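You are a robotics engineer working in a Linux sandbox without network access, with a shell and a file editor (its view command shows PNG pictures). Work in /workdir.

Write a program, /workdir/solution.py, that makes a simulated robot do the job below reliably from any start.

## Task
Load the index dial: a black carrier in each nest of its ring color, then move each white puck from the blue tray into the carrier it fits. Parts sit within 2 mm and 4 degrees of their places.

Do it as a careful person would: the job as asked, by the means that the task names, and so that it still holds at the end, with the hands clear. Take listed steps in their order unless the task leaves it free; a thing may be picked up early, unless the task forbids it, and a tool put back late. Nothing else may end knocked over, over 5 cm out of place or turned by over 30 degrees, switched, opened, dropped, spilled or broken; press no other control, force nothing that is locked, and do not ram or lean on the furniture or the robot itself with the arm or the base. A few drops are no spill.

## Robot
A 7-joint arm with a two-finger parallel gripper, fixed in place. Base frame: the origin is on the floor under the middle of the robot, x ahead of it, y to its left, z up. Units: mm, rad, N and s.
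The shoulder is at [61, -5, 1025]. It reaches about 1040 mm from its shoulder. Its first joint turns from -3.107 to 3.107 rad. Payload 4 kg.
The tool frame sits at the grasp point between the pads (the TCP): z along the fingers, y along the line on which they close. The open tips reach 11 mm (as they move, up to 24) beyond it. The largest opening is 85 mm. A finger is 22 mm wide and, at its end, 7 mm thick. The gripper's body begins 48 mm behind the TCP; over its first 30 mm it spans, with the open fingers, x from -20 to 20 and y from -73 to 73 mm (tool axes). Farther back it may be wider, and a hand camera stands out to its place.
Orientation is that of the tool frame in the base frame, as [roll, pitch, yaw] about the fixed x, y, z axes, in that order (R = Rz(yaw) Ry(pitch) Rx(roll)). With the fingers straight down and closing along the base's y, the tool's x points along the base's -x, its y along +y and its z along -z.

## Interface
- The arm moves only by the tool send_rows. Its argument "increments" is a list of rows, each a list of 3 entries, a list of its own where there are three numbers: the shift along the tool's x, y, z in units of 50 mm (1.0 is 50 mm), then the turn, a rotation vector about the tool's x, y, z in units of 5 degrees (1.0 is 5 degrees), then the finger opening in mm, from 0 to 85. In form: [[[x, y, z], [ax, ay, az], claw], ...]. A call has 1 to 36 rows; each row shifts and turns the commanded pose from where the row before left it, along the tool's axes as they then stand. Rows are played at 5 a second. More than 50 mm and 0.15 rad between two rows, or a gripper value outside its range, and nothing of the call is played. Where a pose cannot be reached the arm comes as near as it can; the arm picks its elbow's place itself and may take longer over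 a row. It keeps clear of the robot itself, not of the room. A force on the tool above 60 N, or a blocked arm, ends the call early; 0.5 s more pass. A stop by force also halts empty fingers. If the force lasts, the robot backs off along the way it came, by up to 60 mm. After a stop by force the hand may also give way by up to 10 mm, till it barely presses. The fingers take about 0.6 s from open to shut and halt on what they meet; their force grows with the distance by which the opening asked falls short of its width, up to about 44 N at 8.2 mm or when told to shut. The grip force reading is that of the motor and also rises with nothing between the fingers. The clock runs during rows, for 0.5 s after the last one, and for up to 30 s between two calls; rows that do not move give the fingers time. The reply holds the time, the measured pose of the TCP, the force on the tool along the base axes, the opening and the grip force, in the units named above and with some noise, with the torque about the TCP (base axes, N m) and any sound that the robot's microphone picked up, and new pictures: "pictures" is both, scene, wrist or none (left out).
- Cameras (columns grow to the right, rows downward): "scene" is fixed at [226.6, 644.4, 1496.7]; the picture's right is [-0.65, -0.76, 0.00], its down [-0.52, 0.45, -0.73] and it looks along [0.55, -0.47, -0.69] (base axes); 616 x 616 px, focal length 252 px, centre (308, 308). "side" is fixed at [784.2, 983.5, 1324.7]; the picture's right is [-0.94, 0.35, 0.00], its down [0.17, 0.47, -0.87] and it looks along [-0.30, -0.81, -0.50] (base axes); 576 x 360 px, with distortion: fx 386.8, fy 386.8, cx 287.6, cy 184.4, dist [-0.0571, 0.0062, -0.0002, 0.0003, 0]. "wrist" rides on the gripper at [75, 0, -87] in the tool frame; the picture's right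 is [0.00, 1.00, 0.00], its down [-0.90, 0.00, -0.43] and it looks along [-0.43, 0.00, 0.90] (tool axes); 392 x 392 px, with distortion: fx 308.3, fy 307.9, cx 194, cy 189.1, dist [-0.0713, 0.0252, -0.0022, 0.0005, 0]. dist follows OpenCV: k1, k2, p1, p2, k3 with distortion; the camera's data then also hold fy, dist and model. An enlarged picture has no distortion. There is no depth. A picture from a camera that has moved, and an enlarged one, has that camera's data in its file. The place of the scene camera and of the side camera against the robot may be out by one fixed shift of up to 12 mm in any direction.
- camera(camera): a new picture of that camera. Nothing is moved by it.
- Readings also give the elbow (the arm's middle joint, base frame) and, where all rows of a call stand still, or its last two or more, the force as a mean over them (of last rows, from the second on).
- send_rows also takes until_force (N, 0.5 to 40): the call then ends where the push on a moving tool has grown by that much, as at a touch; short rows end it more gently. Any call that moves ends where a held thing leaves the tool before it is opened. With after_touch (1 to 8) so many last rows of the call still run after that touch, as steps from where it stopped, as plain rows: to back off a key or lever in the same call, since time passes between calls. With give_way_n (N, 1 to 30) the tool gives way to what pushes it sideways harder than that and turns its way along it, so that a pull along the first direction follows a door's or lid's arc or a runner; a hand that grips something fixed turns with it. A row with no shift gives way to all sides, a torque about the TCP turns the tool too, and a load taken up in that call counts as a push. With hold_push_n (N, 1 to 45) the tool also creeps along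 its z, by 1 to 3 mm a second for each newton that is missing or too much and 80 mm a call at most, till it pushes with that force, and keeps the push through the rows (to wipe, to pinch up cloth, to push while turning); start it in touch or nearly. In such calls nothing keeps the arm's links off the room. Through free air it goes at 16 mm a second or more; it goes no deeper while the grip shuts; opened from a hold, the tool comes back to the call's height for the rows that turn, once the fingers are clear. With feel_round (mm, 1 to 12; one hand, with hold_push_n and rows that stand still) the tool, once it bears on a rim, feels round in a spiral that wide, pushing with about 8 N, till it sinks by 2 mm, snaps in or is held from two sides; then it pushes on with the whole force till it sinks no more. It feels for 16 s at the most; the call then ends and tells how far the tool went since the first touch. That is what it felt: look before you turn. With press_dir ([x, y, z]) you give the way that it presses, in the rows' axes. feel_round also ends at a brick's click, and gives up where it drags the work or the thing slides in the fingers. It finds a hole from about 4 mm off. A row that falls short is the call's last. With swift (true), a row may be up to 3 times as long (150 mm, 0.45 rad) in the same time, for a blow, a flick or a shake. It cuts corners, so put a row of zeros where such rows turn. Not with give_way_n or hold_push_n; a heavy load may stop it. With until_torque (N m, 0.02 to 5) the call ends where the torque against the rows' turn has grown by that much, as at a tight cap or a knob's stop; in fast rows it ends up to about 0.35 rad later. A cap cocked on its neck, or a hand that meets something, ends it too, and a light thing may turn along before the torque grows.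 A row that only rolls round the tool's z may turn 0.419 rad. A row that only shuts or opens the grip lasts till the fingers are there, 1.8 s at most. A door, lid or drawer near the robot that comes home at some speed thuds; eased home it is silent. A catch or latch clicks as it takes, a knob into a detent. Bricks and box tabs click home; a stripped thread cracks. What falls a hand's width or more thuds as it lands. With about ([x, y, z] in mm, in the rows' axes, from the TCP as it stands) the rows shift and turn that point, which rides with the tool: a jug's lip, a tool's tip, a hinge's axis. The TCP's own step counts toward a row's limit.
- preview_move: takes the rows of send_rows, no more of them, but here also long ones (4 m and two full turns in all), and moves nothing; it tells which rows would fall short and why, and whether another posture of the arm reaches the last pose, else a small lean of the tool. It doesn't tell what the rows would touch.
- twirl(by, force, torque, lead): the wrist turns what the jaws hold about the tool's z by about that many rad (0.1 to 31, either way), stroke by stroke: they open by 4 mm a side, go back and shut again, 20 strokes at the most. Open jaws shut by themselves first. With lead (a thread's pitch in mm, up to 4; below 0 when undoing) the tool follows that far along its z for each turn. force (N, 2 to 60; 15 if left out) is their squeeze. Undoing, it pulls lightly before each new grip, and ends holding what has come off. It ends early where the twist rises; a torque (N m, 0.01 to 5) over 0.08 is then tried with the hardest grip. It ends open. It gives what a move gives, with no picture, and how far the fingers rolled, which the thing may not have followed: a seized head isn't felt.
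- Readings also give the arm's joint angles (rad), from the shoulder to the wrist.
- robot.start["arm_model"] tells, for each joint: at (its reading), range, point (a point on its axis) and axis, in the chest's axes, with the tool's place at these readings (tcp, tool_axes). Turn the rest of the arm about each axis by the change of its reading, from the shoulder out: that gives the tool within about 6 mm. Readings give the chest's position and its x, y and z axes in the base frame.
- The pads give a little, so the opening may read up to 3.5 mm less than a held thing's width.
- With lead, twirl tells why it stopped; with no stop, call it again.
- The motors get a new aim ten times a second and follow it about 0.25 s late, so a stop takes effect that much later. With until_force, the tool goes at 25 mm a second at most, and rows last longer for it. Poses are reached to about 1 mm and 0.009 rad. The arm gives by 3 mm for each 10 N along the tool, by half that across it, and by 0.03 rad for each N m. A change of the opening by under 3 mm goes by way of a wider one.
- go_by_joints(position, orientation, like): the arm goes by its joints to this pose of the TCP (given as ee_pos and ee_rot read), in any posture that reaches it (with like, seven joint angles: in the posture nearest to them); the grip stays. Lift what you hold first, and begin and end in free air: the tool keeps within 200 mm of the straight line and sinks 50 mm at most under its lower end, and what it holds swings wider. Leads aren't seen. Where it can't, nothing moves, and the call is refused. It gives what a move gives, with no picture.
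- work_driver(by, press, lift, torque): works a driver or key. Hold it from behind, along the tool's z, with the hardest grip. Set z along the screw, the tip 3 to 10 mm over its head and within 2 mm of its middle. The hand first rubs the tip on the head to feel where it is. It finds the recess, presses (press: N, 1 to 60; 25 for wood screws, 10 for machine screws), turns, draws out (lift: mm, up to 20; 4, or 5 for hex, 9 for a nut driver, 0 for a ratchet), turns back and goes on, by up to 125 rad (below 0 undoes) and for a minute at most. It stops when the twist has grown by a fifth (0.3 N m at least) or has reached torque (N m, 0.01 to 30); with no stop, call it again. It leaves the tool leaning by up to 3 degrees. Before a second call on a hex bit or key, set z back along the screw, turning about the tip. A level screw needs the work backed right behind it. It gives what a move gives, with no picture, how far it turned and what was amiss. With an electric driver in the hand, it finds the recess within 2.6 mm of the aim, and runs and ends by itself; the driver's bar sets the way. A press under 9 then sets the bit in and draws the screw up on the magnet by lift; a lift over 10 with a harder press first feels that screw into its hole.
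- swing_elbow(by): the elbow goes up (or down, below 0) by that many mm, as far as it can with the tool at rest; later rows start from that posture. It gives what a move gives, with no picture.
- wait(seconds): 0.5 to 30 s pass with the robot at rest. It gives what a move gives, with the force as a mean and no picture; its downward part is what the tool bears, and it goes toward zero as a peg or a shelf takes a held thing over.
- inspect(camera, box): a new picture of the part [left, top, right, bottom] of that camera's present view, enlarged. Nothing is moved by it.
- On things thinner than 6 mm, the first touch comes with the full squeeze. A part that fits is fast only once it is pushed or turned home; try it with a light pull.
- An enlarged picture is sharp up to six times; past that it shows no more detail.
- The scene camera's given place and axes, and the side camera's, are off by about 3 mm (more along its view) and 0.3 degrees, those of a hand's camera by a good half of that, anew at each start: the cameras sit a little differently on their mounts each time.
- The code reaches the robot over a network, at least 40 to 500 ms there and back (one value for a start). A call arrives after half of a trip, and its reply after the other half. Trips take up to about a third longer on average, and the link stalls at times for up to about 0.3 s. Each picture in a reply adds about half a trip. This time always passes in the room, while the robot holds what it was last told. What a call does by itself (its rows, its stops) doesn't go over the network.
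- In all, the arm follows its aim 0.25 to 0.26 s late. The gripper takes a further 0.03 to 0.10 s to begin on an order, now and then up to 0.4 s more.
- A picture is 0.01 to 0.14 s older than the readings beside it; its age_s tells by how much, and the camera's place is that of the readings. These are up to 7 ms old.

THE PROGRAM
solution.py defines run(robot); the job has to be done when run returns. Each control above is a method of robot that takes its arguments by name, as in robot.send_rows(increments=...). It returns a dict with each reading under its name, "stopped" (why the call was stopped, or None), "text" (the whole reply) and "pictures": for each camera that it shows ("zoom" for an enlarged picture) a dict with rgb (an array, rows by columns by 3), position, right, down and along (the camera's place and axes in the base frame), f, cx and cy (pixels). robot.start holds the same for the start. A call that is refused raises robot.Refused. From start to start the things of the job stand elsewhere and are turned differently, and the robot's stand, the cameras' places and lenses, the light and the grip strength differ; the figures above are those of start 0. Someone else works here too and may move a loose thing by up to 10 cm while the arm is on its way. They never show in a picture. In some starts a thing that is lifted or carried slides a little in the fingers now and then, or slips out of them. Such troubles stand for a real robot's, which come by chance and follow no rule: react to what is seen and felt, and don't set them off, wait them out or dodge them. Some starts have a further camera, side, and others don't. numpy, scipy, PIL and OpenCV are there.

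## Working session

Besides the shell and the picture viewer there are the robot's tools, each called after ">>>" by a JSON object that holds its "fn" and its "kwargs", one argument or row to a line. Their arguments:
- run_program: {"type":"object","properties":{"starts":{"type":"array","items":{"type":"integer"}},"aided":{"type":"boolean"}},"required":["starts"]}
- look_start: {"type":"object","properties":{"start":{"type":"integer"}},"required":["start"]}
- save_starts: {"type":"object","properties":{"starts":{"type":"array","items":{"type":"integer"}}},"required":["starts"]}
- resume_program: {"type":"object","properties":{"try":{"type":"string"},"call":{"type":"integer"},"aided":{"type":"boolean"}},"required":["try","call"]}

Start 0 reads:
clock: 0.0
ee_pos: [441.0, -130.0, 1075.0]
ee_rot: [3.141, 0.0, -3.141]
wrist_force: [0.7, -0.1, -0.9]
wrist_torque: [0.01, 0.0, 0.01]
gripper_width: 85.4
gripper_force: 0.0
joint angles: [0.101, 0.234, 0.56, 1.527, -0.126, 1.417, -2.676]
elbow: [158.3, 5.1, 1434.2]
chest position: [-0.1, 0.0, 1024.8]
chest axes: [[1.0, -0.0002, 0.0], [0.0002, 1.0, 0.0], [0.0, 0.0, 1.0]]
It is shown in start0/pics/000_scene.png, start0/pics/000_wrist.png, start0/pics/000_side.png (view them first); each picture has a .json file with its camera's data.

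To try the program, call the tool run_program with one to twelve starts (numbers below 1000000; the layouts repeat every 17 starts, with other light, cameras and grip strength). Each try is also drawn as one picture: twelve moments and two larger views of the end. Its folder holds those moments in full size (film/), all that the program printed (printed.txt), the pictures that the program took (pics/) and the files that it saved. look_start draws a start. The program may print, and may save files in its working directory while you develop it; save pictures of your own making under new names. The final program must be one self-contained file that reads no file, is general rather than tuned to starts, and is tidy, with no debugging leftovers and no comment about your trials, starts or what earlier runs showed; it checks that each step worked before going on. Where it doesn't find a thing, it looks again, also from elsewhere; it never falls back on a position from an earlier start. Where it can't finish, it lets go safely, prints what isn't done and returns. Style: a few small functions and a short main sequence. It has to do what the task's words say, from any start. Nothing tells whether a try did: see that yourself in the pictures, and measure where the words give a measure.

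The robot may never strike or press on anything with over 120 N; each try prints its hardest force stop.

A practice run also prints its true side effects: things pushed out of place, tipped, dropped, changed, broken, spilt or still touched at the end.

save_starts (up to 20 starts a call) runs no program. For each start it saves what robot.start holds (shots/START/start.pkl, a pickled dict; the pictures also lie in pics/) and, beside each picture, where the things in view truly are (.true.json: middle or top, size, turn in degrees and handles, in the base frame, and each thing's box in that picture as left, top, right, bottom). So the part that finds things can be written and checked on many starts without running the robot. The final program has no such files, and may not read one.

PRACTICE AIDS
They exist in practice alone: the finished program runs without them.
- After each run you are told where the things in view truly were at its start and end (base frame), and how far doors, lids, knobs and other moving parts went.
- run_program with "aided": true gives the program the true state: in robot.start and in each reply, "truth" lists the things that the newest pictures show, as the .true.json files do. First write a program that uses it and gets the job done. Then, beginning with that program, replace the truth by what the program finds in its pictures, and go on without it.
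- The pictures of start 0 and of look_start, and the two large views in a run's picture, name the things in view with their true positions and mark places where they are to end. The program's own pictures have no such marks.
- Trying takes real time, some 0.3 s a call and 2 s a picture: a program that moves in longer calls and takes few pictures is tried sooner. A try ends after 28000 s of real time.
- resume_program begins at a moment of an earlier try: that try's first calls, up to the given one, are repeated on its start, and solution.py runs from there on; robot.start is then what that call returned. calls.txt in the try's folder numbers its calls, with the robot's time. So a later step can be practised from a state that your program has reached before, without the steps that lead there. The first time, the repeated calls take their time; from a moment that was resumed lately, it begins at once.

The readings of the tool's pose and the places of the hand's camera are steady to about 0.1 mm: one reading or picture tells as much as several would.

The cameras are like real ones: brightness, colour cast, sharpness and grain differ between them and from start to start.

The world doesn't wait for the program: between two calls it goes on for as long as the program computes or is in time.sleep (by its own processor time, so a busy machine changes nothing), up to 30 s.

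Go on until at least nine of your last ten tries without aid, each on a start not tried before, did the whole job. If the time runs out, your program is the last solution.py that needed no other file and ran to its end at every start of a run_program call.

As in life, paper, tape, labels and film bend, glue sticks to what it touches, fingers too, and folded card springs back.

```bash
cd /workdir; ls -laR . | head -50; cat start0/pics/*.json; python3 -c "import cv2, scipy, numpy; print(cv2.__version__, scipy.__version__, numpy.__version__)"; nproc; free -g
```

```text
.:
total 16
drwxr-xr-x  4 agent agent 4096 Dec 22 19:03 .
drwxr-xr-x 22 root  root  4096 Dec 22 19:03 ..
drwxr-xr-x  2 agent agent 4096 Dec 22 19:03 pics
drwxr-xr-x  3 agent agent 4096 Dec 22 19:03 start0

./pics:
total 8
drwxr-xr-x 2 agent agent 4096 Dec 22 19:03 .
drwxr-xr-x 4 agent agent 4096 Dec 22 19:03 ..

./start0:
total 12
drwxr-xr-x 3 agent agent 4096 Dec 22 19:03 .
drwxr-xr-x 4 agent agent 4096 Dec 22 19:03 ..
drwxr-xr-x 2 agent agent 4096 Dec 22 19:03 pics

./start0/pics:
total 980
drwxr-xr-x 2 agent agent   4096 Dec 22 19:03 .
drwxr-xr-x 3 agent agent   4096 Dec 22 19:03 ..
-rw-r--r-- 1 agent agent    197 Jan  1  1970 000_scene.json
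-rw-r--r-- 1 agent agent 493867 Jan  1  1970 000_scene.png
-rw-r--r-- 1 agent agent    275 Jan  1  1970 000_side.json
-rw-r--r-- 1 agent agent 286744 Jan  1  1970 000_side.png
-rw-r--r-- 1 agent agent    272 Jan  1  1970 000_wrist.json
-rw-r--r-- 1 agent agent 194225 Jan  1  1970 000_wrist.png
{"position": [226.6, 644.4, 1496.7], "right": [-0.6485, -0.7612, 0.0], "down": [-0.5236, 0.4462, -0.7258], "along": [0.5524, -0.4707, -0.6879], "f": 251.6, "cx": 308.0, "cy": 308.0, "age_s": 0.043}{"position": [784.2, 983.5, 1324.7], "right": [-0.9366, 0.3505, 0.0], "down": [0.1743, 0.4657, -0.8676], "along": [-0.3041, -0.8126, -0.4973], "f": 386.8, "cx": 287.6, "cy": 184.4, "fy": 386.8, "dist": [-0.0571, 0.0062, -0.0002, 0.0003, 0], "model": "radial", "age_s": 0.043}{"position": [366.1, -129.8, 1162.5], "right": [0.0009, 1.0, -0.0], "down": [0.9019, -0.0008, 0.4319], "along": [0.4319, -0.0004, -0.9019], "f": 308.3, "cx": 194.0, "cy": 189.1, "fy": 307.9, "dist": [-0.0713, 0.0252, -0.0022, 0.0005, 0], "model": "radial", "age_s": 0.042}4.12.0 1.16.1 2.3.5
2
               total        used        free      shared  buff/cache   available
Mem:               3           0           3           0           0           3
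Swap:              0           0           0
```

View /workdir/start0/pics/000_scene.png

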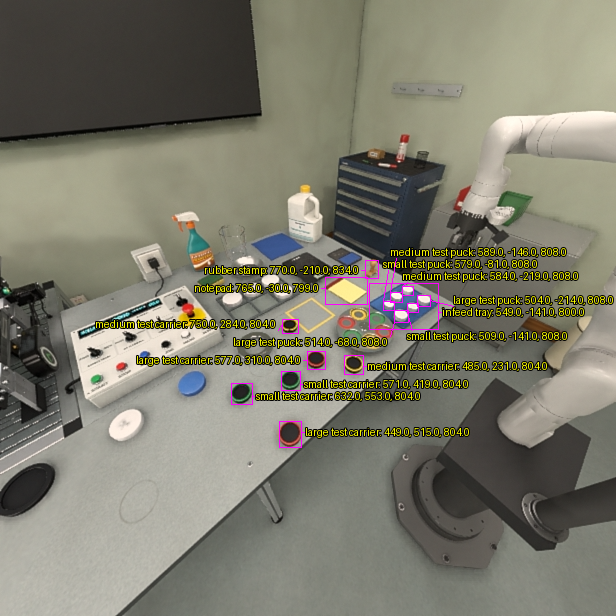

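View /workdir/start0/pics/000_wrist.png

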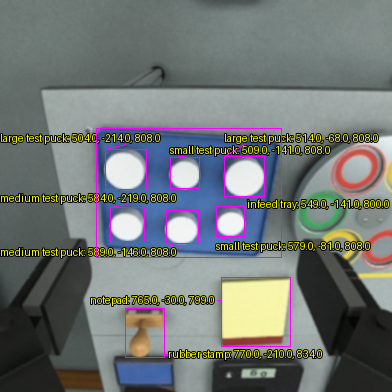

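View /workdir/start0/pics/000_side.png

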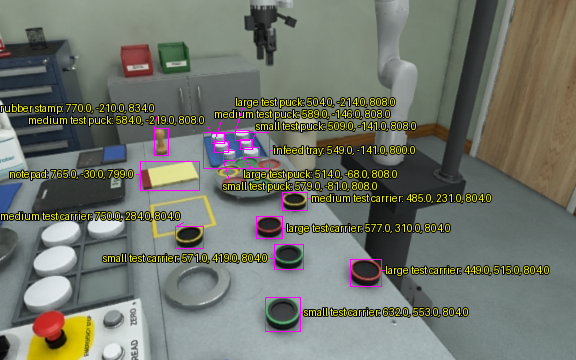

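>>> {"fn": "save_starts", "kwargs": {
  "starts": [0,1,2,3,4,5,6,7,8,9,10,11,12,13,14,15,16]
}}

```text
shots/0: start.pkl, pics/000_scene.true.json, pics/000_wrist.true.json, pics/000_side.true.json
shots/1: start.pkl, pics/000_scene.true.json, pics/000_wrist.true.json, pics/000_side.true.json
shots/2: start.pkl, pics/000_scene.true.json, pics/000_wrist.true.json, pics/000_side.true.json
shots/3: start.pkl, pics/000_scene.true.json, pics/000_wrist.true.json, pics/000_side.true.json
shots/4: start.pkl, pics/000_scene.true.json, pics/000_wrist.true.json, pics/000_side.true.json
shots/5: start.pkl, pics/000_scene.true.json, pics/000_wrist.true.json, pics/000_side.true.json
shots/6: start.pkl, pics/000_scene.true.json, pics/000_wrist.true.json, pics/000_side.true.json
shots/7: start.pkl, pics/000_scene.true.json, pics/000_wrist.true.json, pics/000_side.true.json
shots/8: start.pkl, pics/000_scene.true.json, pics/000_wrist.true.json, pics/000_side.true.json
shots/9: start.pkl, pics/000_scene.true.json, pics/000_wrist.true.json, pics/000_side.true.json
shots/10: start.pkl, pics/000_scene.true.json, pics/000_wrist.true.json, pics/000_side.true.json
shots/11: start.pkl, pics/000_scene.true.json, pics/000_wrist.true.json, pics/000_side.true.json
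shots/12: start.pkl, pics/000_scene.true.json, pics/000_wrist.true.json, pics/000_side.true.json
shots/13: start.pkl, pics/000_scene.true.json, pics/000_wrist.true.json, pics/000_side.true.json
shots/14: start.pkl, pics/000_scene.true.json, pics/000_wrist.true.json, pics/000_side.true.json
shots/15: start.pkl, pics/000_scene.true.json, pics/000_wrist.true.json, pics/000_side.true.json
shots/16: start.pkl, pics/000_scene.true.json, pics/000_wrist.true.json, pics/000_side.true.json
```

```bash
cd /workdir; ls -R shots/0; cat shots/0/pics/000_scene.true.json; echo; python3 -c "
import pickle
s=pickle.load(open('shots/0/start.pkl','rb'))
for k,v in s.items():
    if k=='pictures':
        for c,p in v.items(): print(c,{a:(b if a!='rgb' else b.shape) for a,b in p.items()})
    else: print(k,v)
"
```

```text
shots/0:
pics
start.pkl

shots/0/pics:
000_scene.json
000_scene.png
000_scene.true.json
000_side.json
000_side.png
000_side.true.json
000_wrist.json
000_wrist.png
000_wrist.true.json
{"time_s": 0.0, "things": [{"name": "small test carrier", "centre": [571.0, 419.0, 804.0], "size": [58.0, 58.0, 18.0], "yaw": 148.0, "tilt": 0, "foot_top_z": [795.0, 813.0], "box": [281, 371, 300, 390]}, {"name": "small test puck", "centre": [509.0, -141.0, 808.0], "size": [36.0, 36.0, 19.0], "yaw": -94.0, "tilt": 0, "foot_top_z": [799.0, 818.0], "box": [407, 303, 418, 312]}, {"name": "medium test carrier", "centre": [750.0, 284.0, 804.0], "size": [58.0, 58.0, 18.0], "yaw": 113.0, "tilt": 0, "foot_top_z": [795.0, 813.0], "box": [282, 319, 298, 333]}, {"name": "medium test puck", "centre": [584.0, -219.0, 808.0], "size": [42.0, 42.0, 19.0], "yaw": -94.0, "tilt": 0, "foot_top_z": [799.0, 818.0], "box": [402, 286, 413, 295]}, {"name": "large test carrier", "centre": [449.0, 515.0, 804.0], "size":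 [58.0, 58.0, 18.0], "yaw": 103.0, "tilt": 0, "foot_top_z": [795.0, 813.0], "box": [279, 421, 301, 447]}, {"name": "large test puck", "centre": [514.0, -68.0, 808.0], "size": [48.0, 48.0, 19.0], "yaw": -94.0, "tilt": 0, "foot_top_z": [799.0, 818.0], "box": [394, 310, 408, 322]}, {"name": "small test carrier", "centre": [632.0, 553.0, 804.0], "size": [58.0, 58.0, 18.0], "yaw": 24.0, "tilt": 0, "foot_top_z": [795.0, 813.0], "box": [231, 383, 252, 404]}, {"name": "small test puck", "centre": [579.0, -81.0, 808.0], "size": [36.0, 36.0, 19.0], "yaw": -74.0, "tilt": 0, "foot_top_z": [799.0, 818.0], "box": [383, 301, 394, 310]}, {"name": "medium test carrier", "centre": [485.0, 231.0, 804.0], "size": [58.0, 58.0, 18.0], "yaw": 92.0, "tilt": 0, "foot_top_z": [795.0, 813.0], "box": [344, 355, 363, 374]}, {"name": "medium test puck", "centre": [589.0, -146.0, 808.0], "size": [42.0, 42.0, 19.0], "yaw": -94.0, "tilt": 0, "foot_top_z": [799.0, 818.0], "box": [390, 292, 402, 302]}, {"name": "large test carrier", "centre": [577.0, 310.0, 804.0], "size": [58.0, 58.0, 18.0], "yaw": -3.0, "tilt": 0, "foot_top_z": [795.0, 813.0], "box": [307, 351, 325, 369]}, {"name": "large test puck", "centre": [504.0, -214.0, 808.0], "size": [48.0, 48.0, 19.0], "yaw": -94.0, "tilt": 0, "foot_top_z": [799.0, 818.0], "box": [417, 295, 430, 306]}, {"name": "infeed tray", "centre": [549.0, -141.0, 800.0], "size": [226.0, 176.0, 10.0], "yaw": -94.0, "tilt": 0, "foot_top_z": [795.0, 805.0], "box": [369, 283, 438, 329]}, {"name": "rubber stamp", "centre": [770.0, -210.0, 834.0], "size": [62.0, 32.0, 78.0], "yaw": -90.0, "tilt": 0, "foot_top_z": [795.0, 873.0], "handles": [[770.0, -210.0, 856.0]], "box": [365, 260, 378, 278]}, {"name": "notepad", "centre": [765.0, -30.0, 799.0], "size": [105.0, 148.0, 8.0], "yaw":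 -87.0, "tilt": 0, "foot_top_z": [795.0, 803.0], "box": [325, 277, 367, 304]}]}
stopped None
text clock: 0.0
ee_pos: [441.0, -130.0, 1075.0]
ee_rot: [3.141, 0.0, -3.141]
wrist_force: [0.7, -0.1, -0.9]
wrist_torque: [0.01, 0.0, 0.01]
gripper_width: 85.4
gripper_force: 0.0
joint angles: [0.101, 0.234, 0.56, 1.527, -0.126, 1.417, -2.676]
elbow: [158.3, 5.1, 1434.2]
chest position: [-0.1, 0.0, 1024.8]
chest axes: [[1.0, -0.0002, 0.0], [0.0002, 1.0, 0.0], [0.0, 0.0, 1.0]]
clock 0.0
ee_pos [441.0, -130.0, 1075.0]
ee_rot [3.141, 0.0, -3.141]
wrist_force [0.7, -0.1, -0.9]
wrist_torque [0.01, 0.0, 0.01]
gripper_width 85.4
gripper_force 0.0
joint angles [0.101, 0.234, 0.56, 1.527, -0.126, 1.417, -2.676]
elbow [158.3, 5.1, 1434.2]
chest position [-0.1, 0.0, 1024.8]
chest axes [[1.0, -0.0002, 0.0], [0.0002, 1.0, 0.0], [0.0, 0.0, 1.0]]
scene {'position': array([ 226.6,  644.4, 1496.7]), 'right': array([-0.6485, -0.7612,  0.    ]), 'down': array([-0.5236,  0.4462, -0.7258]), 'along': array([ 0.5524, -0.4707, -0.6879]), 'f': 251.6, 'cx': 308.0, 'cy': 308.0, 'age_s': 0.043, 'rgb': (616, 616, 3)}
wrist {'position': array([ 366.1, -129.8, 1162.5]), 'right': array([ 9.e-04,  1.e+00, -0.e+00]), 'down': array([ 9.019e-01, -8.000e-04,  4.319e-01]), 'along': array([ 4.319e-01, -4.000e-04, -9.019e-01]), 'f': 308.3, 'cx': 194.0, 'cy': 189.1, 'fy': 307.9, 'dist': array([-0.0713,  0.0252, -0.0022,  0.0005,  0.    ]), 'model': 'radial', 'age_s': 0.042, 'rgb': (392, 392, 3)}
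side {'position': array([ 784.2,  983.5, 1324.7]), 'right': array([-0.9366,  0.3505,  0.    ]), 'down': array([ 0.1743,  0.4657, -0.8676]), 'along': array([-0.3041, -0.8126, -0.4973]), 'f': 386.8, 'cx': 287.6, 'cy': 184.4, 'fy': 386.8, 'dist': array([-0.0571,  0.0062, -0.0002,  0.0003,  0.    ]), 'model': 'radial', 'age_s': 0.043, 'rgb': (360, 576, 3)}
arm_model {'at': [0.10088, 0.23318, 0.56095, 1.52716, -0.12497, 1.41703, -2.67472], 'range': [[-3.05433, 3.05433], [-2.19911, 2.19911], [-3.05433, 3.05433], [0.03491, 2.53073], [-3.05433, 3.05433], [-2.04204, 2.04204], [-3.05433, 3.05433]], 'point': [[60.0, 0.0, -128.4], [60.5, -5.3, 0.0], [109.6, -6.8, 204.7], [160.7, 3.8, 408.6], [347.3, -83.2, 375.9], [440.9, -130.2, 359.7], [441.0, -130.0, 192.2]], 'axis': [[0.0, 0.0, 1.0], [-0.1008, 0.9949, 0.0], [-0.2299, -0.0233, -0.9729], [0.4297, 0.8946, -0.123], [-0.8824, 0.4449, 0.1531], [0.4502, 0.8929, 0.0001], [-0.0002, -0.0001, 1.0]], 'slides': [False, False, False, False, False, False, False], 'tcp': [441.0, -130.0, 50.2], 'tool_axes': [[-1.0, 0.0002, -0.0002], [0.0002, 1.0, 0.0001], [0.0002, 0.0001, -1.0]]}
```

```bash
cd /workdir; cat > summ.py <<'E'
import pickle,json,glob,sys
import numpy as np
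from PIL import Image
for i in range(17):
    s=pickle.load(open(f'shots/{i}/start.pkl','rb'))
    print('==',i,s['ee_pos'],s['ee_rot'],s['chest position'],list(s['pictures']), s['joint angles'])
    for c,p in s['pictures'].items(): print('   ',c,p['position'],p['along'],p['f'],p['rgb'].shape,p.get('dist'))
    th={}
    for f in glob.glob(f'shots/{i}/pics/*.true.json'):
        for t in json.load(open(f))['things']:
            th[(t['name'],tuple(t['centre']))]=t
    for k,t in sorted(th.items()): print('      ',t['name'],t['centre'],t['size'],t['yaw'],t['foot_top_z'])
E
python3 summ.py | head -250
```

```text
== 0 [441.0, -130.0, 1075.0] [3.141, 0.0, -3.141] [-0.1, 0.0, 1024.8] ['scene', 'wrist', 'side'] [0.101, 0.234, 0.56, 1.527, -0.126, 1.417, -2.676]
    scene [ 226.6  644.4 1496.7] [ 0.5524 -0.4707 -0.6879] 251.6 (616, 616, 3) None
    wrist [ 366.1 -129.8 1162.5] [ 4.319e-01 -4.000e-04 -9.019e-01] 308.3 (392, 392, 3) [-0.0713  0.0252 -0.0022  0.0005  0.    ]
    side [ 784.2  983.5 1324.7] [-0.3041 -0.8126 -0.4973] 386.8 (360, 576, 3) [-0.0571  0.0062 -0.0002  0.0003  0.    ]
       infeed tray [549.0, -141.0, 800.0] [226.0, 176.0, 10.0] -94.0 [795.0, 805.0]
       large test carrier [449.0, 515.0, 804.0] [58.0, 58.0, 18.0] 103.0 [795.0, 813.0]
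       large test carrier [577.0, 310.0, 804.0] [58.0, 58.0, 18.0] -3.0 [795.0, 813.0]
       large test puck [504.0, -214.0, 808.0] [48.0, 48.0, 19.0] -94.0 [799.0, 818.0]
       large test puck [514.0, -68.0, 808.0] [48.0, 48.0, 19.0] -94.0 [799.0, 818.0]
       medium test carrier [485.0, 231.0, 804.0] [58.0, 58.0, 18.0] 92.0 [795.0, 813.0]
       medium test carrier [750.0, 284.0, 804.0] [58.0, 58.0, 18.0] 113.0 [795.0, 813.0]
       medium test puck [584.0, -219.0, 808.0] [42.0, 42.0, 19.0] -94.0 [799.0, 818.0]
       medium test puck [589.0, -146.0, 808.0] [42.0, 42.0, 19.0] -94.0 [799.0, 818.0]
       notepad [765.0, -30.0, 799.0] [105.0, 148.0, 8.0] -87.0 [795.0, 803.0]
       rubber stamp [770.0, -210.0, 834.0] [62.0, 32.0, 78.0] -90.0 [795.0, 873.0]
       small test carrier [571.0, 419.0, 804.0] [58.0, 58.0, 18.0] 148.0 [795.0, 813.0]
       small test carrier [632.0, 553.0, 804.0] [58.0, 58.0, 18.0] 24.0 [795.0, 813.0]
       small test puck [509.0, -141.0, 808.0] [36.0, 36.0, 19.0] -94.0 [799.0, 818.0]
       small test puck [579.0, -81.0, 808.0] [36.0, 36.0, 19.0] -74.0 [799.0, 818.0]
== 1 [458.6, -34.0, 1108.8] [-3.141, 0.0, 3.141] [0.0, -0.0, 1024.9] ['scene', 'wrist', 'side'] [0.859, 0.578, 1.67, 1.452, -0.583, 1.724, -2.41]
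    scene [ 224.9 -642.2 1497.2] [ 0.4097  0.6475 -0.6426] 320.1 (616, 616, 3) None
    wrist [ 383.9  -34.3 1196.2] [ 4.319e-01 -2.000e-04 -9.019e-01] 308.3 (392, 392, 3) [-0.0713  0.0252 -0.0022  0.0005  0.    ]
    side [ 438.2  842.3 1181. ] [-3.000e-04 -9.433e-01 -3.318e-01] 415.6 (360, 576, 3) [-0.0571  0.0062 -0.0002  0.0003  0.    ]
       infeed tray [528.0, -338.0, 800.0] [226.0, 176.0, 10.0] -92.0 [795.0, 805.0]
       large test carrier [444.0, 27.0, 804.0] [58.0, 58.0, 18.0] -167.0 [795.0, 813.0]
       large test carrier [515.0, 206.0, 804.0] [58.0, 58.0, 18.0] -78.0 [795.0, 813.0]
       large test puck [486.0, -412.0, 808.0] [48.0, 48.0, 19.0] -92.0 [799.0, 818.0]
       large test puck [502.0, -264.0, 808.0] [48.0, 48.0, 19.0] 121.0 [799.0, 818.0]
       medium test carrier [541.0, 96.0, 804.0] [58.0, 58.0, 18.0] 44.0 [795.0, 813.0]
       medium test carrier [615.0, 202.0, 804.0] [58.0, 58.0, 18.0] -140.0 [795.0, 813.0]
       medium test puck [551.0, -407.0, 808.0] [42.0, 42.0, 19.0] 16.0 [799.0, 818.0]
       medium test puck [568.0, -341.0, 808.0] [42.0, 42.0, 19.0] -92.0 [799.0, 818.0]
       small test carrier [540.0, 331.0, 804.0] [58.0, 58.0, 18.0] -67.0 [795.0, 813.0]
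       small test carrier [670.0, 27.0, 804.0] [58.0, 58.0, 18.0] -125.0 [795.0, 813.0]
       small test puck [488.0, -339.0, 808.0] [36.0, 36.0, 19.0] -92.0 [799.0, 818.0]
       small test puck [570.0, -268.0, 808.0] [36.0, 36.0, 19.0] -92.0 [799.0, 818.0]
== 2 [438.9, -137.0, 1066.8] [3.142, 0.0, -3.141] [0.1, 0.0, 1024.9] ['scene', 'wrist', 'side'] [0.082, 0.237, 0.559, 1.548, -0.127, 1.391, -2.655]
    scene [  56.5  491.3 1500. ] [ 0.5381 -0.7296 -0.4221] 243.5 (616, 616, 3) None
    wrist [ 363.4 -136.5 1154.1] [ 0.4308 -0.0017 -0.9025] 308.3 (392, 392, 3) [-0.0713  0.0252 -0.0022  0.0005  0.    ]
    side [1030.9  711.8 1139.2] [-0.5075 -0.8216 -0.2595] 456.8 (360, 576, 3) [-0.0571  0.0062 -0.0002  0.0003  0.    ]
       infeed tray [645.0, -315.0, 800.0] [226.0, 176.0, 10.0] -79.0 [795.0, 805.0]
       large test carrier [582.0, 149.0, 804.0] [58.0, 58.0, 18.0] -90.0 [795.0, 813.0]
       large test carrier [636.0, 324.0, 804.0] [58.0, 58.0, 18.0] -12.0 [795.0, 813.0]
       large test puck [593.0, -253.0, 808.0] [48.0, 48.0, 19.0] -79.0 [799.0, 818.0]
       large test puck [620.0, -397.0, 808.0] [48.0, 48.0, 19.0] -79.0 [799.0, 818.0]
       medium test carrier [565.0, 230.0, 804.0] [58.0, 58.0, 18.0] -113.0 [795.0, 813.0]
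       medium test carrier [767.0, -33.0, 804.0] [58.0, 58.0, 18.0] -122.0 [795.0, 813.0]
       medium test puck [685.0, -310.0, 808.0] [42.0, 42.0, 19.0] -79.0 [799.0, 818.0]
       medium test puck [724.0, -389.0, 808.0] [42.0, 42.0, 19.0] -80.0 [799.0, 818.0]
       small test carrier [581.0, 54.0, 804.0] [58.0, 58.0, 18.0] 124.0 [795.0, 813.0]
       small test carrier [696.0, 164.0, 804.0] [58.0, 58.0, 18.0] -25.0 [795.0, 813.0]
       small test puck [606.0, -325.0, 808.0] [36.0, 36.0, 19.0] -79.0 [799.0, 818.0]
       small test puck [658.0, -240.0, 808.0] [36.0, 36.0, 19.0] -83.0 [799.0, 818.0]
== 3 [420.8, 196.7, 1082.9] [3.142, 0.0, 3.142] [0.1, -0.0, 1024.7] ['scene', 'wrist', 'side'] [0.042, 0.295, -0.625, 1.449, 0.173, 1.452, 2.475]
    scene [ 226.6  495.5 1336. ] [ 0.5527 -0.3714 -0.7461] 243.0 (616, 616, 3) None
    wrist [ 346.   196.5 1170.2] [ 0.4313  0.0012 -0.9022] 308.3 (392, 392, 3) [-0.0713  0.0252 -0.0022  0.0005  0.    ]
    side [-109.4  745.6 1329.5] [ 0.6074 -0.6321 -0.4812] 444.1 (360, 576, 3) [-0.0571  0.0062 -0.0002  0.0003  0.    ]
       infeed tray [491.0, -116.0, 800.0] [226.0, 176.0, 10.0] -85.0 [795.0, 805.0]
       large test carrier [434.0, 343.0, 804.0] [58.0, 58.0, 18.0] 11.0 [795.0, 813.0]
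       large test carrier [456.0, 535.0, 804.0] [58.0, 58.0, 18.0] -2.0 [795.0, 813.0]
       large test puck [445.0, -49.0, 808.0] [48.0, 48.0, 19.0] -85.0 [799.0, 818.0]
       large test puck [459.0, -195.0, 808.0] [48.0, 48.0, 19.0] -85.0 [799.0, 818.0]
       medium test carrier [454.0, 231.0, 804.0] [58.0, 58.0, 18.0] 22.0 [795.0, 813.0]
       medium test carrier [592.0, 246.0, 804.0] [58.0, 58.0, 18.0] -37.0 [795.0, 813.0]
       medium test puck [531.0, -114.0, 808.0] [42.0, 42.0, 19.0] -85.0 [799.0, 818.0]
       medium test puck [553.0, -189.0, 808.0] [42.0, 42.0, 19.0] 33.0 [799.0, 818.0]
       small test carrier [527.0, 339.0, 804.0] [58.0, 58.0, 18.0] -102.0 [795.0, 813.0]
       small test carrier [547.0, 428.0, 804.0] [58.0, 58.0, 18.0] 88.0 [795.0, 813.0]
       small test puck [426.0, -120.0, 808.0] [36.0, 36.0, 19.0] -58.0 [799.0, 818.0]
       small test puck [547.0, -27.0, 808.0] [36.0, 36.0, 19.0] -52.0 [799.0, 818.0]
== 4 [428.7, -166.4, 1150.5] [3.141, 0.0, -3.141] [0.2, -0.0, 1024.8] ['scene', 'wrist', 'side'] [-0.099, 0.222, 0.442, 1.286, -0.094, 1.653, -2.618]
    scene [ 225.4 -493.  1336.9] [ 0.4444  0.5842 -0.6791] 239.2 (616, 616, 3) None
    wrist [ 353.2 -165.9 1237.9] [ 0.4303  0.001  -0.9027] 308.3 (392, 392, 3) [-0.0713  0.0252 -0.0022  0.0005  0.    ]
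    side [ -65.1 -497.9 1289.7] [ 0.7512  0.5095 -0.4197] 463.2 (360, 576, 3) [-0.0571  0.0062 -0.0002  0.0003  0.    ]
       infeed tray [661.0, -237.0, 800.0] [226.0, 176.0, 10.0] -90.0 [795.0, 805.0]
       large test carrier [647.0, 302.0, 804.0] [58.0, 58.0, 18.0] 87.0 [795.0, 813.0]
       large test carrier [689.0, 216.0, 804.0] [58.0, 58.0, 18.0] 13.0 [795.0, 813.0]
       large test puck [608.0, -300.0, 808.0] [48.0, 48.0, 19.0] 77.0 [799.0, 818.0]
       large test puck [620.0, -167.0, 808.0] [48.0, 48.0, 19.0] -90.0 [798.0, 819.0]
       medium test carrier [599.0, 199.0, 804.0] [58.0, 58.0, 18.0] -167.0 [795.0, 813.0]
       medium test carrier [748.0, 408.0, 804.0] [58.0, 58.0, 18.0] -23.0 [795.0, 813.0]
       medium test puck [701.0, -313.0, 808.0] [42.0, 42.0, 19.0] -90.0 [799.0, 818.0]
       medium test puck [701.0, -240.0, 808.0] [42.0, 42.0, 19.0] -90.0 [799.0, 818.0]
       small test carrier [589.0, 80.0, 804.0] [58.0, 58.0, 18.0] -59.0 [795.0, 813.0]
       small test carrier [696.0, 74.0, 804.0] [58.0, 58.0, 18.0] 168.0 [795.0, 813.0]
       small test puck [646.0, -229.0, 808.0] [36.0, 36.0, 19.0] -173.0 [799.0, 818.0]
       small test puck [700.0, -166.0, 808.0] [36.0, 36.0, 19.0] -90.0 [799.0, 818.0]
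== 5 [373.2, 48.1, 1134.7] [3.141, 0.0, -3.141] [-0.1, 0.1, 1025.0] ['scene', 'wrist', 'side'] [2.019, -0.496, 1.225, 1.595, 0.469, 1.71, 2.375]
    scene [ 401.4  491.6 1336.6] [ 0.1137 -0.7024 -0.7026] 239.0 (616, 616, 3) None
    wrist [ 297.7   48.5 1222.2] [ 4.304e-01 -4.000e-04 -9.026e-01] 308.3 (392, 392, 3) [-0.0713  0.0252 -0.0022  0.0005  0.    ]
    side [ 664.  -811.3 1183. ] [-0.2379  0.9069 -0.3479] 403.6 (360, 576, 3) [-0.0571  0.0062 -0.0002  0.0003  0.    ]
       large test carrier [502.0, 368.0, 804.0] [58.0, 58.0, 18.0] -102.0 [795.0, 813.0]
       large test carrier [541.0, 157.0, 804.0] [58.0, 58.0, 18.0] -50.0 [795.0, 813.0]
       large test puck [555.0, -331.0, 808.0] [48.0, 48.0, 19.0] -92.0 [799.0, 818.0]
       large test puck [560.0, -184.0, 808.0] [48.0, 48.0, 19.0] -92.0 [799.0, 818.0]
       medium test carrier [647.0, 280.0, 804.0] [58.0, 58.0, 18.0] 176.0 [795.0, 813.0]
       medium test carrier [664.0, 371.0, 804.0] [58.0, 58.0, 18.0] -104.0 [795.0, 813.0]
       medium test puck [615.0, -334.0, 808.0] [42.0, 42.0, 19.0] -9.0 [799.0, 818.0]
       medium test puck [638.0, -260.0, 808.0] [42.0, 42.0, 19.0] -92.0 [799.0, 818.0]
       small test carrier [652.0, 173.0, 804.0] [58.0, 58.0, 18.0] -58.0 [795.0, 813.0]
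       small test carrier [663.0, 81.0, 804.0] [58.0, 58.0, 18.0] 71.0 [795.0, 813.0]
       small test puck [558.0, -258.0, 808.0] [36.0, 36.0, 19.0] -92.0 [799.0, 818.0]
       small test puck [640.0, -187.0, 808.0] [36.0, 36.0, 19.0] -92.0 [799.0, 818.0]
== 6 [282.5, -248.3, 1153.2] [-3.142, 0.0, 3.141] [0.1, -0.0, 1024.7] ['scene', 'wrist', 'side'] [-0.822, 0.045, 0.024, 1.47, -0.002, 1.627, -2.297]
    scene [  58.6 -493.9 1339.3] [ 0.7158  0.509  -0.4781] 277.5 (616, 616, 3) None
    wrist [ 207.8 -248.8 1240.7] [ 0.4302 -0.0011 -0.9027] 308.3 (392, 392, 3) [-0.0713  0.0252 -0.0022  0.0005  0.    ]
    side [ 276.1 -851.9 1297.6] [ 0.1186  0.8743 -0.4706] 414.7 (360, 576, 3) [-0.0571  0.0062 -0.0002  0.0003  0.    ]
       infeed tray [459.0, -307.0, 800.0] [226.0, 176.0, 10.0] -78.0 [795.0, 805.0]
       large test carrier [396.0, 311.0, 804.0] [58.0, 58.0, 18.0] 122.0 [795.0, 813.0]
       large test carrier [481.0, 195.0, 804.0] [58.0, 58.0, 18.0] -25.0 [795.0, 813.0]
       large test puck [405.0, -246.0, 808.0] [48.0, 48.0, 19.0] -78.0 [799.0, 818.0]
       large test puck [436.0, -390.0, 808.0] [48.0, 48.0, 19.0] -78.0 [799.0, 818.0]
       medium test carrier [459.0, 91.0, 804.0] [58.0, 58.0, 18.0] -173.0 [795.0, 813.0]
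       medium test carrier [549.0, 43.0, 804.0] [58.0, 58.0, 18.0] -52.0 [795.0, 813.0]
       medium test puck [514.0, -373.0, 808.0] [42.0, 42.0, 19.0] -78.0 [799.0, 818.0]
       medium test puck [522.0, -302.0, 808.0] [42.0, 42.0, 19.0] 1.0 [799.0, 818.0]
       small test carrier [362.0, 17.0, 804.0] [58.0, 58.0, 18.0] 136.0 [795.0, 813.0]
       small test carrier [482.0, 315.0, 804.0] [58.0, 58.0, 18.0] 178.0 [795.0, 813.0]
       small test puck [420.0, -318.0, 808.0] [36.0, 36.0, 19.0] -78.0 [799.0, 818.0]
       small test puck [493.0, -215.0, 808.0] [36.0, 36.0, 19.0] 11.0 [799.0, 818.0]
== 7 [379.6, 259.7, 1143.3] [-3.141, 0.0, -3.142] [0.1, 0.0, 1024.8] ['scene', 'wrist', 'side'] [0.644, 0.236, -0.049, 1.274, 0.012, 1.63, 2.45]
    scene [  55.  -493.3 1496.4] [ 0.4159  0.5597 -0.7168] 257.3 (616, 616, 3) None
    wrist [ 304.5  259.  1230.8] [ 4.308e-01  7.000e-04 -9.025e-01] 308.3 (392, 392, 3) [-0.0713  0.0252 -0.0022  0.0005  0.    ]
    side [1380.4 -361.9 1146.4] [-0.8774  0.4093 -0.2503] 463.2 (360, 576, 3) [-0.0571  0.0062 -0.0002  0.0003  0.    ]
       large test carrier [574.0, 249.0, 804.0] [58.0, 58.0, 18.0] -79.0 [795.0, 813.0]
       large test carrier [591.0, 337.0, 804.0] [58.0, 58.0, 18.0] 174.0 [795.0, 813.0]
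       large test puck [619.0, -183.0, 808.0] [48.0, 48.0, 19.0] -77.0 [799.0, 818.0]
       large test puck [628.0, -345.0, 808.0] [48.0, 48.0, 19.0] -90.0 [799.0, 818.0]
       medium test carrier [607.0, 113.0, 804.0] [58.0, 58.0, 18.0] 119.0 [795.0, 813.0]
       medium test carrier [740.0, 102.0, 804.0] [58.0, 58.0, 18.0] -86.0 [795.0, 813.0]
       medium test puck [698.0, -266.0, 808.0] [42.0, 42.0, 19.0] -49.0 [799.0, 818.0]
       medium test puck [728.0, -340.0, 808.0] [42.0, 42.0, 19.0] 123.0 [799.0, 818.0]
       small test carrier [698.0, 403.0, 804.0] [58.0, 58.0, 18.0] 52.0 [795.0, 813.0]
       small test carrier [704.0, 217.0, 804.0] [58.0, 58.0, 18.0] 160.0 [795.0, 813.0]
       small test puck [628.0, -272.0, 808.0] [36.0, 36.0, 19.0] -90.0 [799.0, 818.0]
       small test puck [708.0, -198.0, 808.0] [36.0, 36.0, 19.0] -90.0 [799.0, 818.0]
== 8 [366.3, 278.2, 1093.8] [-3.141, 0.0, -3.142] [-0.2, 0.1, 1024.7] ['scene', 'wrist', 'side'] [0.639, 0.246, -0.127, 1.421, 0.031, 1.475, 2.375]
    scene [ 402.1  493.7 1495. ] [ 0.17   -0.5221 -0.8358] 233.8 (616, 616, 3) None
    wrist [ 291.5  278.5 1181.2] [ 4.308e-01 -5.000e-04 -9.025e-01] 308.3 (392, 392, 3) [-0.0713  0.0252 -0.0022  0.0005  0.    ]
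    side [  91.3  832.9 1232.5] [ 0.3742 -0.8288 -0.4161] 420.2 (360, 576, 3) [-0.0571  0.0062 -0.0002  0.0003  0.    ]
       large test carrier [427.0, 435.0, 804.0] [58.0, 58.0, 18.0] -20.0 [795.0, 813.0]
       large test carrier [428.0, 253.0, 804.0] [58.0, 58.0, 18.0] -89.0 [795.0, 813.0]
       large test puck [436.0, -329.0, 808.0] [48.0, 48.0, 19.0] -90.0 [799.0, 818.0]
       large test puck [455.0, -174.0, 808.0] [48.0, 48.0, 19.0] 17.0 [799.0, 818.0]
       medium test carrier [445.0, 150.0, 804.0] [58.0, 58.0, 18.0] 21.0 [795.0, 813.0]
       medium test carrier [615.0, 69.0, 804.0] [58.0, 58.0, 18.0] -110.0 [795.0, 813.0]
       medium test puck [520.0, -242.0, 808.0] [42.0, 42.0, 19.0] 94.0 [799.0, 818.0]
       medium test puck [522.0, -307.0, 808.0] [42.0, 42.0, 19.0] 97.0 [799.0, 818.0]
       small test carrier [510.0, 334.0, 804.0] [58.0, 58.0, 18.0] -89.0 [795.0, 813.0]
       small test carrier [556.0, 180.0, 804.0] [58.0, 58.0, 18.0] -19.0 [795.0, 813.0]
       small test puck [435.0, -255.0, 808.0] [36.0, 36.0, 19.0] -90.0 [799.0, 818.0]
       small test puck [515.0, -181.0, 808.0] [36.0, 36.0, 19.0] -90.0 [799.0, 818.0]
== 9 [423.3, 180.3, 1068.2] [-3.141, 0.0, 3.141] [0.0, 0.0, 1024.7] ['scene', 'wrist', 'side'] [-0.045, 0.298, -0.682, 1.504, 0.19, 1.407, 2.494]
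    scene [  55.9 -644.1 1496.4] [ 0.4915  0.4869 -0.7221] 311.7 (616, 616, 3) None
    wrist [ 347.6  180.8 1155.7] [ 4.315e-01  1.000e-04 -9.021e-01] 308.3 (392, 392, 3) [-0.0713  0.0252 -0.0022  0.0005  0.    ]
    side [1019.8  670.1 1219. ] [-0.5586 -0.7457 -0.3632] 433.0 (360, 576, 3) [-0.0571  0.0062 -0.0002  0.0003  0.    ]
       large test carrier [534.0, 184.0, 804.0] [58.0, 58.0, 18.0] -109.0 [795.0, 813.0]
       large test carrier [558.0, 317.0, 804.0] [58.0, 58.0, 18.0] 143.0 [795.0, 813.0]
       large test puck [555.0, -409.0, 808.0] [48.0, 48.0, 19.0] -102.0 [799.0, 818.0]
       large test puck [585.0, -265.0, 808.0] [48.0, 48.0, 19.0] -102.0 [799.0, 818.0]
       medium test carrier [539.0, 48.0, 804.0] [58.0, 58.0, 18.0] 154.0 [795.0, 813.0]
       medium test carrier [664.0, 301.0, 804.0] [58.0, 58.0, 18.0] -144.0 [795.0, 813.0]
       medium test puck [633.0, -426.0, 808.0] [42.0, 42.0, 19.0] -102.0 [799.0, 818.0]
       medium test puck [649.0, -365.0, 808.0] [42.0, 42.0, 19.0] 26.0 [799.0, 818.0]
       small test carrier [651.0, 191.0, 804.0] [58.0, 58.0, 18.0] 68.0 [795.0, 813.0]
       small test carrier [710.0, 71.0, 804.0] [58.0, 58.0, 18.0] -8.0 [795.0, 813.0]
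       small test puck [570.0, -337.0, 808.0] [36.0, 36.0, 19.0] -102.0 [799.0, 818.0]
       small test puck [645.0, -293.0, 808.0] [36.0, 36.0, 19.0] 81.0 [799.0, 818.0]
== 10 [255.0, -276.7, 1118.3] [-3.141, 0.0, -3.141] [-0.1, -0.0, 1024.9] ['scene', 'wrist', 'side'] [-0.922, 0.058, 0.042, 1.569, -0.002, 1.517, -2.178]
    scene [ 401.6 -640.  1338.6] [ 0.1313  0.837  -0.5313] 272.8 (616, 616, 3) None
    wrist [ 180.1 -276.  1205.6] [ 0.431  -0.0016 -0.9024] 308.3 (392, 392, 3) [-0.0713  0.0252 -0.0022  0.0005  0.    ]
    side [1373.9  220.3 1267.4] [-0.8945 -0.2104 -0.3944] 463.2 (360, 576, 3) [-0.0571  0.0062 -0.0002  0.0003  0.    ]
       large test carrier [643.0, 356.0, 804.0] [58.0, 58.0, 18.0] -82.0 [795.0, 813.0]
       large test carrier [806.0, 18.0, 804.0] [58.0, 58.0, 18.0] 112.0 [795.0, 813.0]
       large test puck [563.0, -282.0, 808.0] [48.0, 48.0, 19.0] -99.0 [799.0, 818.0]
       large test puck [586.0, -137.0, 808.0] [48.0, 48.0, 19.0] -99.0 [799.0, 818.0]
       medium test carrier [514.0, 161.0, 804.0] [58.0, 58.0, 18.0] 177.0 [795.0, 813.0]
       medium test carrier [518.0, 314.0, 804.0] [58.0, 58.0, 18.0] 144.0 [795.0, 813.0]
       medium test puck [654.0, -222.0, 808.0] [42.0, 42.0, 19.0] -99.0 [799.0, 818.0]
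       medium test puck [668.0, -284.0, 808.0] [42.0, 42.0, 19.0] -105.0 [799.0, 818.0]
       small test carrier [608.0, 201.0, 804.0] [58.0, 58.0, 18.0] 96.0 [795.0, 813.0]
       small test carrier [786.0, 209.0, 804.0] [58.0, 58.0, 18.0] -4.0 [795.0, 813.0]
       small test puck [575.0, -210.0, 808.0] [36.0, 36.0, 19.0] -99.0 [799.0, 818.0]
       small test puck [665.0, -149.0, 808.0] [36.0, 36.0, 19.0] -99.0 [799.0, 818.0]
== 11 [449.8, 95.4, 1110.5] [-3.142, 0.0, 3.141] [0.0, -0.1, 1024.7] ['scene', 'wrist', 'side'] [-0.511, 0.393, -1.133, 1.389, 0.354, 1.578, 2.553]
    scene [ 226.9 -492.3 1338.9] [ 0.5717  0.6415 -0.5115] 229.6 (616, 616, 3) None
    wrist [ 374.7   95.7 1198. ] [ 0.429  -0.0013 -0.9033] 308.3 (392, 392, 3) [-0.0713  0.0252 -0.0022  0.0005  0.    ]
    side [-176.2  766.8 1161.4] [ 0.7189 -0.6356 -0.2813] 463.2 (360, 576, 3) [-0.0571  0.0062 -0.0002  0.0003  0.    ]
       infeed tray [535.0, -199.0, 800.0] [226.0, 176.0, 10.0] -89.0 [795.0, 805.0]
       large test carrier [477.0, 310.0, 804.0] [58.0, 58.0, 18.0] -97.0 [795.0, 813.0]
       large test carrier [663.0, 368.0, 804.0] [58.0, 58.0, 18.0] 49.0 [795.0, 813.0]
       large test puck [494.0, -129.0, 808.0] [48.0, 48.0, 19.0] -89.0 [799.0, 818.0]
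       large test puck [497.0, -276.0, 808.0] [48.0, 48.0, 19.0] -89.0 [799.0, 818.0]
       medium test carrier [530.0, 212.0, 804.0] [58.0, 58.0, 18.0] 50.0 [795.0, 813.0]
       medium test carrier [583.0, 527.0, 804.0] [58.0, 58.0, 18.0] -73.0 [795.0, 813.0]
       medium test puck [575.0, -201.0, 808.0] [42.0, 42.0, 19.0] -89.0 [799.0, 818.0]
       medium test puck [577.0, -274.0, 808.0] [42.0, 42.0, 19.0] -89.0 [799.0, 818.0]
       small test carrier [453.0, 479.0, 804.0] [58.0, 58.0, 18.0] 74.0 [795.0, 813.0]
       small test carrier [569.0, 335.0, 804.0] [58.0, 58.0, 18.0] -99.0 [795.0, 813.0]
       small test puck [495.0, -202.0, 808.0] [36.0, 36.0, 19.0] -89.0 [799.0, 818.0]
       small test puck [574.0, -127.0, 808.0] [36.0, 36.0, 19.0] -89.0 [799.0, 818.0]
== 12 [352.5, 295.3, 1076.0] [-3.142, 0.0, -3.142] [-0.1, -0.1, 1024.7] ['scene', 'wrist', 'side'] [0.747, 0.253, -0.054, 1.468, 0.014, 1.421, 2.342]
    scene [ 223.3 -491.2 1337.5] [ 0.2704  0.7374 -0.619 ] 284.8 (616, 616, 3) None
    wrist [ 277.9  294.7 1163.3] [ 4.306e-01  9.000e-04 -9.025e-01] 308.3 (392, 392, 3) [-0.0713  0.0252 -0.0022  0.0005  0.    ]
    side [ 628.3  927.7 1253.9] [-0.2796 -0.8606 -0.4257] 392.9 (360, 576, 3) [-0.0571  0.0062 -0.0002  0.0003  0.    ]
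       large test carrier [659.0, 260.0, 804.0] [58.0, 58.0, 18.0] 38.0 [795.0, 813.0]
       large test carrier [711.0, 68.0, 804.0] [58.0, 58.0, 18.0] -43.0 [795.0, 813.0]
       large test puck [436.0, -150.0, 808.0] [48.0, 48.0, 19.0] -75.0 [799.0, 818.0]
       large test puck [473.0, -292.0, 808.0] [48.0, 48.0, 19.0] -75.0 [799.0, 818.0]
       medium test carrier [418.0, 195.0, 804.0] [58.0, 58.0, 18.0] 8.0 [795.0, 813.0]
       medium test carrier [530.0, 241.0, 804.0] [58.0, 58.0, 18.0] 32.0 [795.0, 813.0]
       medium test puck [532.0, -201.0, 808.0] [42.0, 42.0, 19.0] -75.0 [799.0, 818.0]
       medium test puck [567.0, -259.0, 808.0] [42.0, 42.0, 19.0] -25.0 [799.0, 818.0]
       small test carrier [436.0, 468.0, 804.0] [58.0, 58.0, 18.0] -158.0 [795.0, 813.0]
       small test carrier [581.0, 448.0, 804.0] [58.0, 58.0, 18.0] -29.0 [795.0, 813.0]
       small test puck [455.0, -221.0, 808.0] [36.0, 36.0, 19.0] -75.0 [799.0, 818.0]
       small test puck [514.0, -130.0, 808.0] [36.0, 36.0, 19.0] -75.0 [799.0, 818.0]
== 13 [398.5, 229.3, 1107.9] [-3.142, 0.0, -3.141] [0.1, 0.1, 1024.8] ['scene', 'wrist', 'side'] [0.414, 0.239, -0.239, 1.391, 0.056, 1.517, 2.492]
    scene [ 223.2 -640.5 1338.5] [ 0.2718  0.7925 -0.5459] 277.3 (616, 616, 3) None
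    wrist [ 323.6  230.  1195.3] [ 4.302e-01  1.000e-04 -9.028e-01] 308.3 (392, 392, 3) [-0.0713  0.0252 -0.0022  0.0005  0.    ]
    side [ 306.6 -762.8 1230.7] [ 0.3738  0.8474 -0.3771] 442.6 (360, 576, 3) [-0.0571  0.0062 -0.0002  0.0003  0.    ]
       large test carrier [570.0, 303.0, 804.0] [58.0, 58.0, 18.0] 22.0 [795.0, 813.0]
       large test carrier [659.0, 402.0, 804.0] [58.0, 58.0, 18.0] -46.0 [795.0, 813.0]
       large test puck [605.0, -192.0, 808.0] [48.0, 48.0, 19.0] -77.0 [799.0, 818.0]
       large test puck [637.0, -335.0, 808.0] [48.0, 48.0, 19.0] -77.0 [799.0, 818.0]
       medium test carrier [609.0, 208.0, 804.0] [58.0, 58.0, 18.0] 168.0 [795.0, 813.0]
       medium test carrier [745.0, 91.0, 804.0] [58.0, 58.0, 18.0] -149.0 [795.0, 813.0]
       medium test puck [699.0, -246.0, 808.0] [42.0, 42.0, 19.0] -77.0 [799.0, 818.0]
       medium test puck [715.0, -318.0, 808.0] [42.0, 42.0, 19.0] -77.0 [799.0, 818.0]
       small test carrier [631.0, 81.0, 804.0] [58.0, 58.0, 18.0] 147.0 [795.0, 813.0]
       small test carrier [730.0, 274.0, 804.0] [58.0, 58.0, 18.0] -1.0 [795.0, 813.0]
       small test puck [621.0, -263.0, 808.0] [36.0, 36.0, 19.0] -77.0 [799.0, 818.0]
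       small test puck [695.0, -165.0, 808.0] [36.0, 36.0, 19.0] 32.0 [799.0, 818.0]
== 14 [447.5, -105.9, 1054.9] [-3.141, 0.0, -3.142] [0.0, 0.0, 1024.8] ['scene', 'wrist', 'side'] [0.682, 0.574, 1.573, 1.597, -0.574, 1.548, -2.238]
    scene [  54.9 -492.3 1497.3] [ 0.4063  0.6438 -0.6484] 252.7 (616, 616, 3) None
    wrist [ 373.  -106.  1142.5] [ 4.323e-01  3.000e-04 -9.017e-01] 308.3 (392, 392, 3) [-0.0713  0.0252 -0.0022  0.0005  0.    ]
    side [ 818.9  717.2 1179.6] [-0.5555 -0.7651 -0.3256] 426.2 (360, 576, 3) [-0.0571  0.0062 -0.0002  0.0003  0.    ]Traceback (most recent call last):
  File "/workdir/summ.py", line 12, in <module>
    for k,t in sorted(th.items()): print('      ',t['name'],t['centre'],t['size'],t['yaw'],t['foot_top_z'])
                                                                        ~^^^^^^^^
KeyError: 'size'
```

```bash
cd /workdir; mkdir -p my; cat > mont.py <<'E'
import pickle,cv2,numpy as np
ims=[]
for i in range(17):
    s=pickle.load(open(f'shots/{i}/start.pkl','rb'))
    im=s['pictures']['scene']['rgb'].copy()
    im=cv2.resize(im,(616,616))
    cv2.putText(im,str(i),(10,30),0,1,(255,255,0),2)
    ims.append(im)
for k in range(3):
    g=ims[6*k:6*k+6]
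    while len(g)<6:g.append(np.zeros_like(ims[0]))
    cv2.imwrite(f'my/scenes{k}.png',np.vstack([np.hstack(g[:3]),np.hstack(g[3:])])[...,::-1])
E
python3 mont.py
```

```text
(no output)
```

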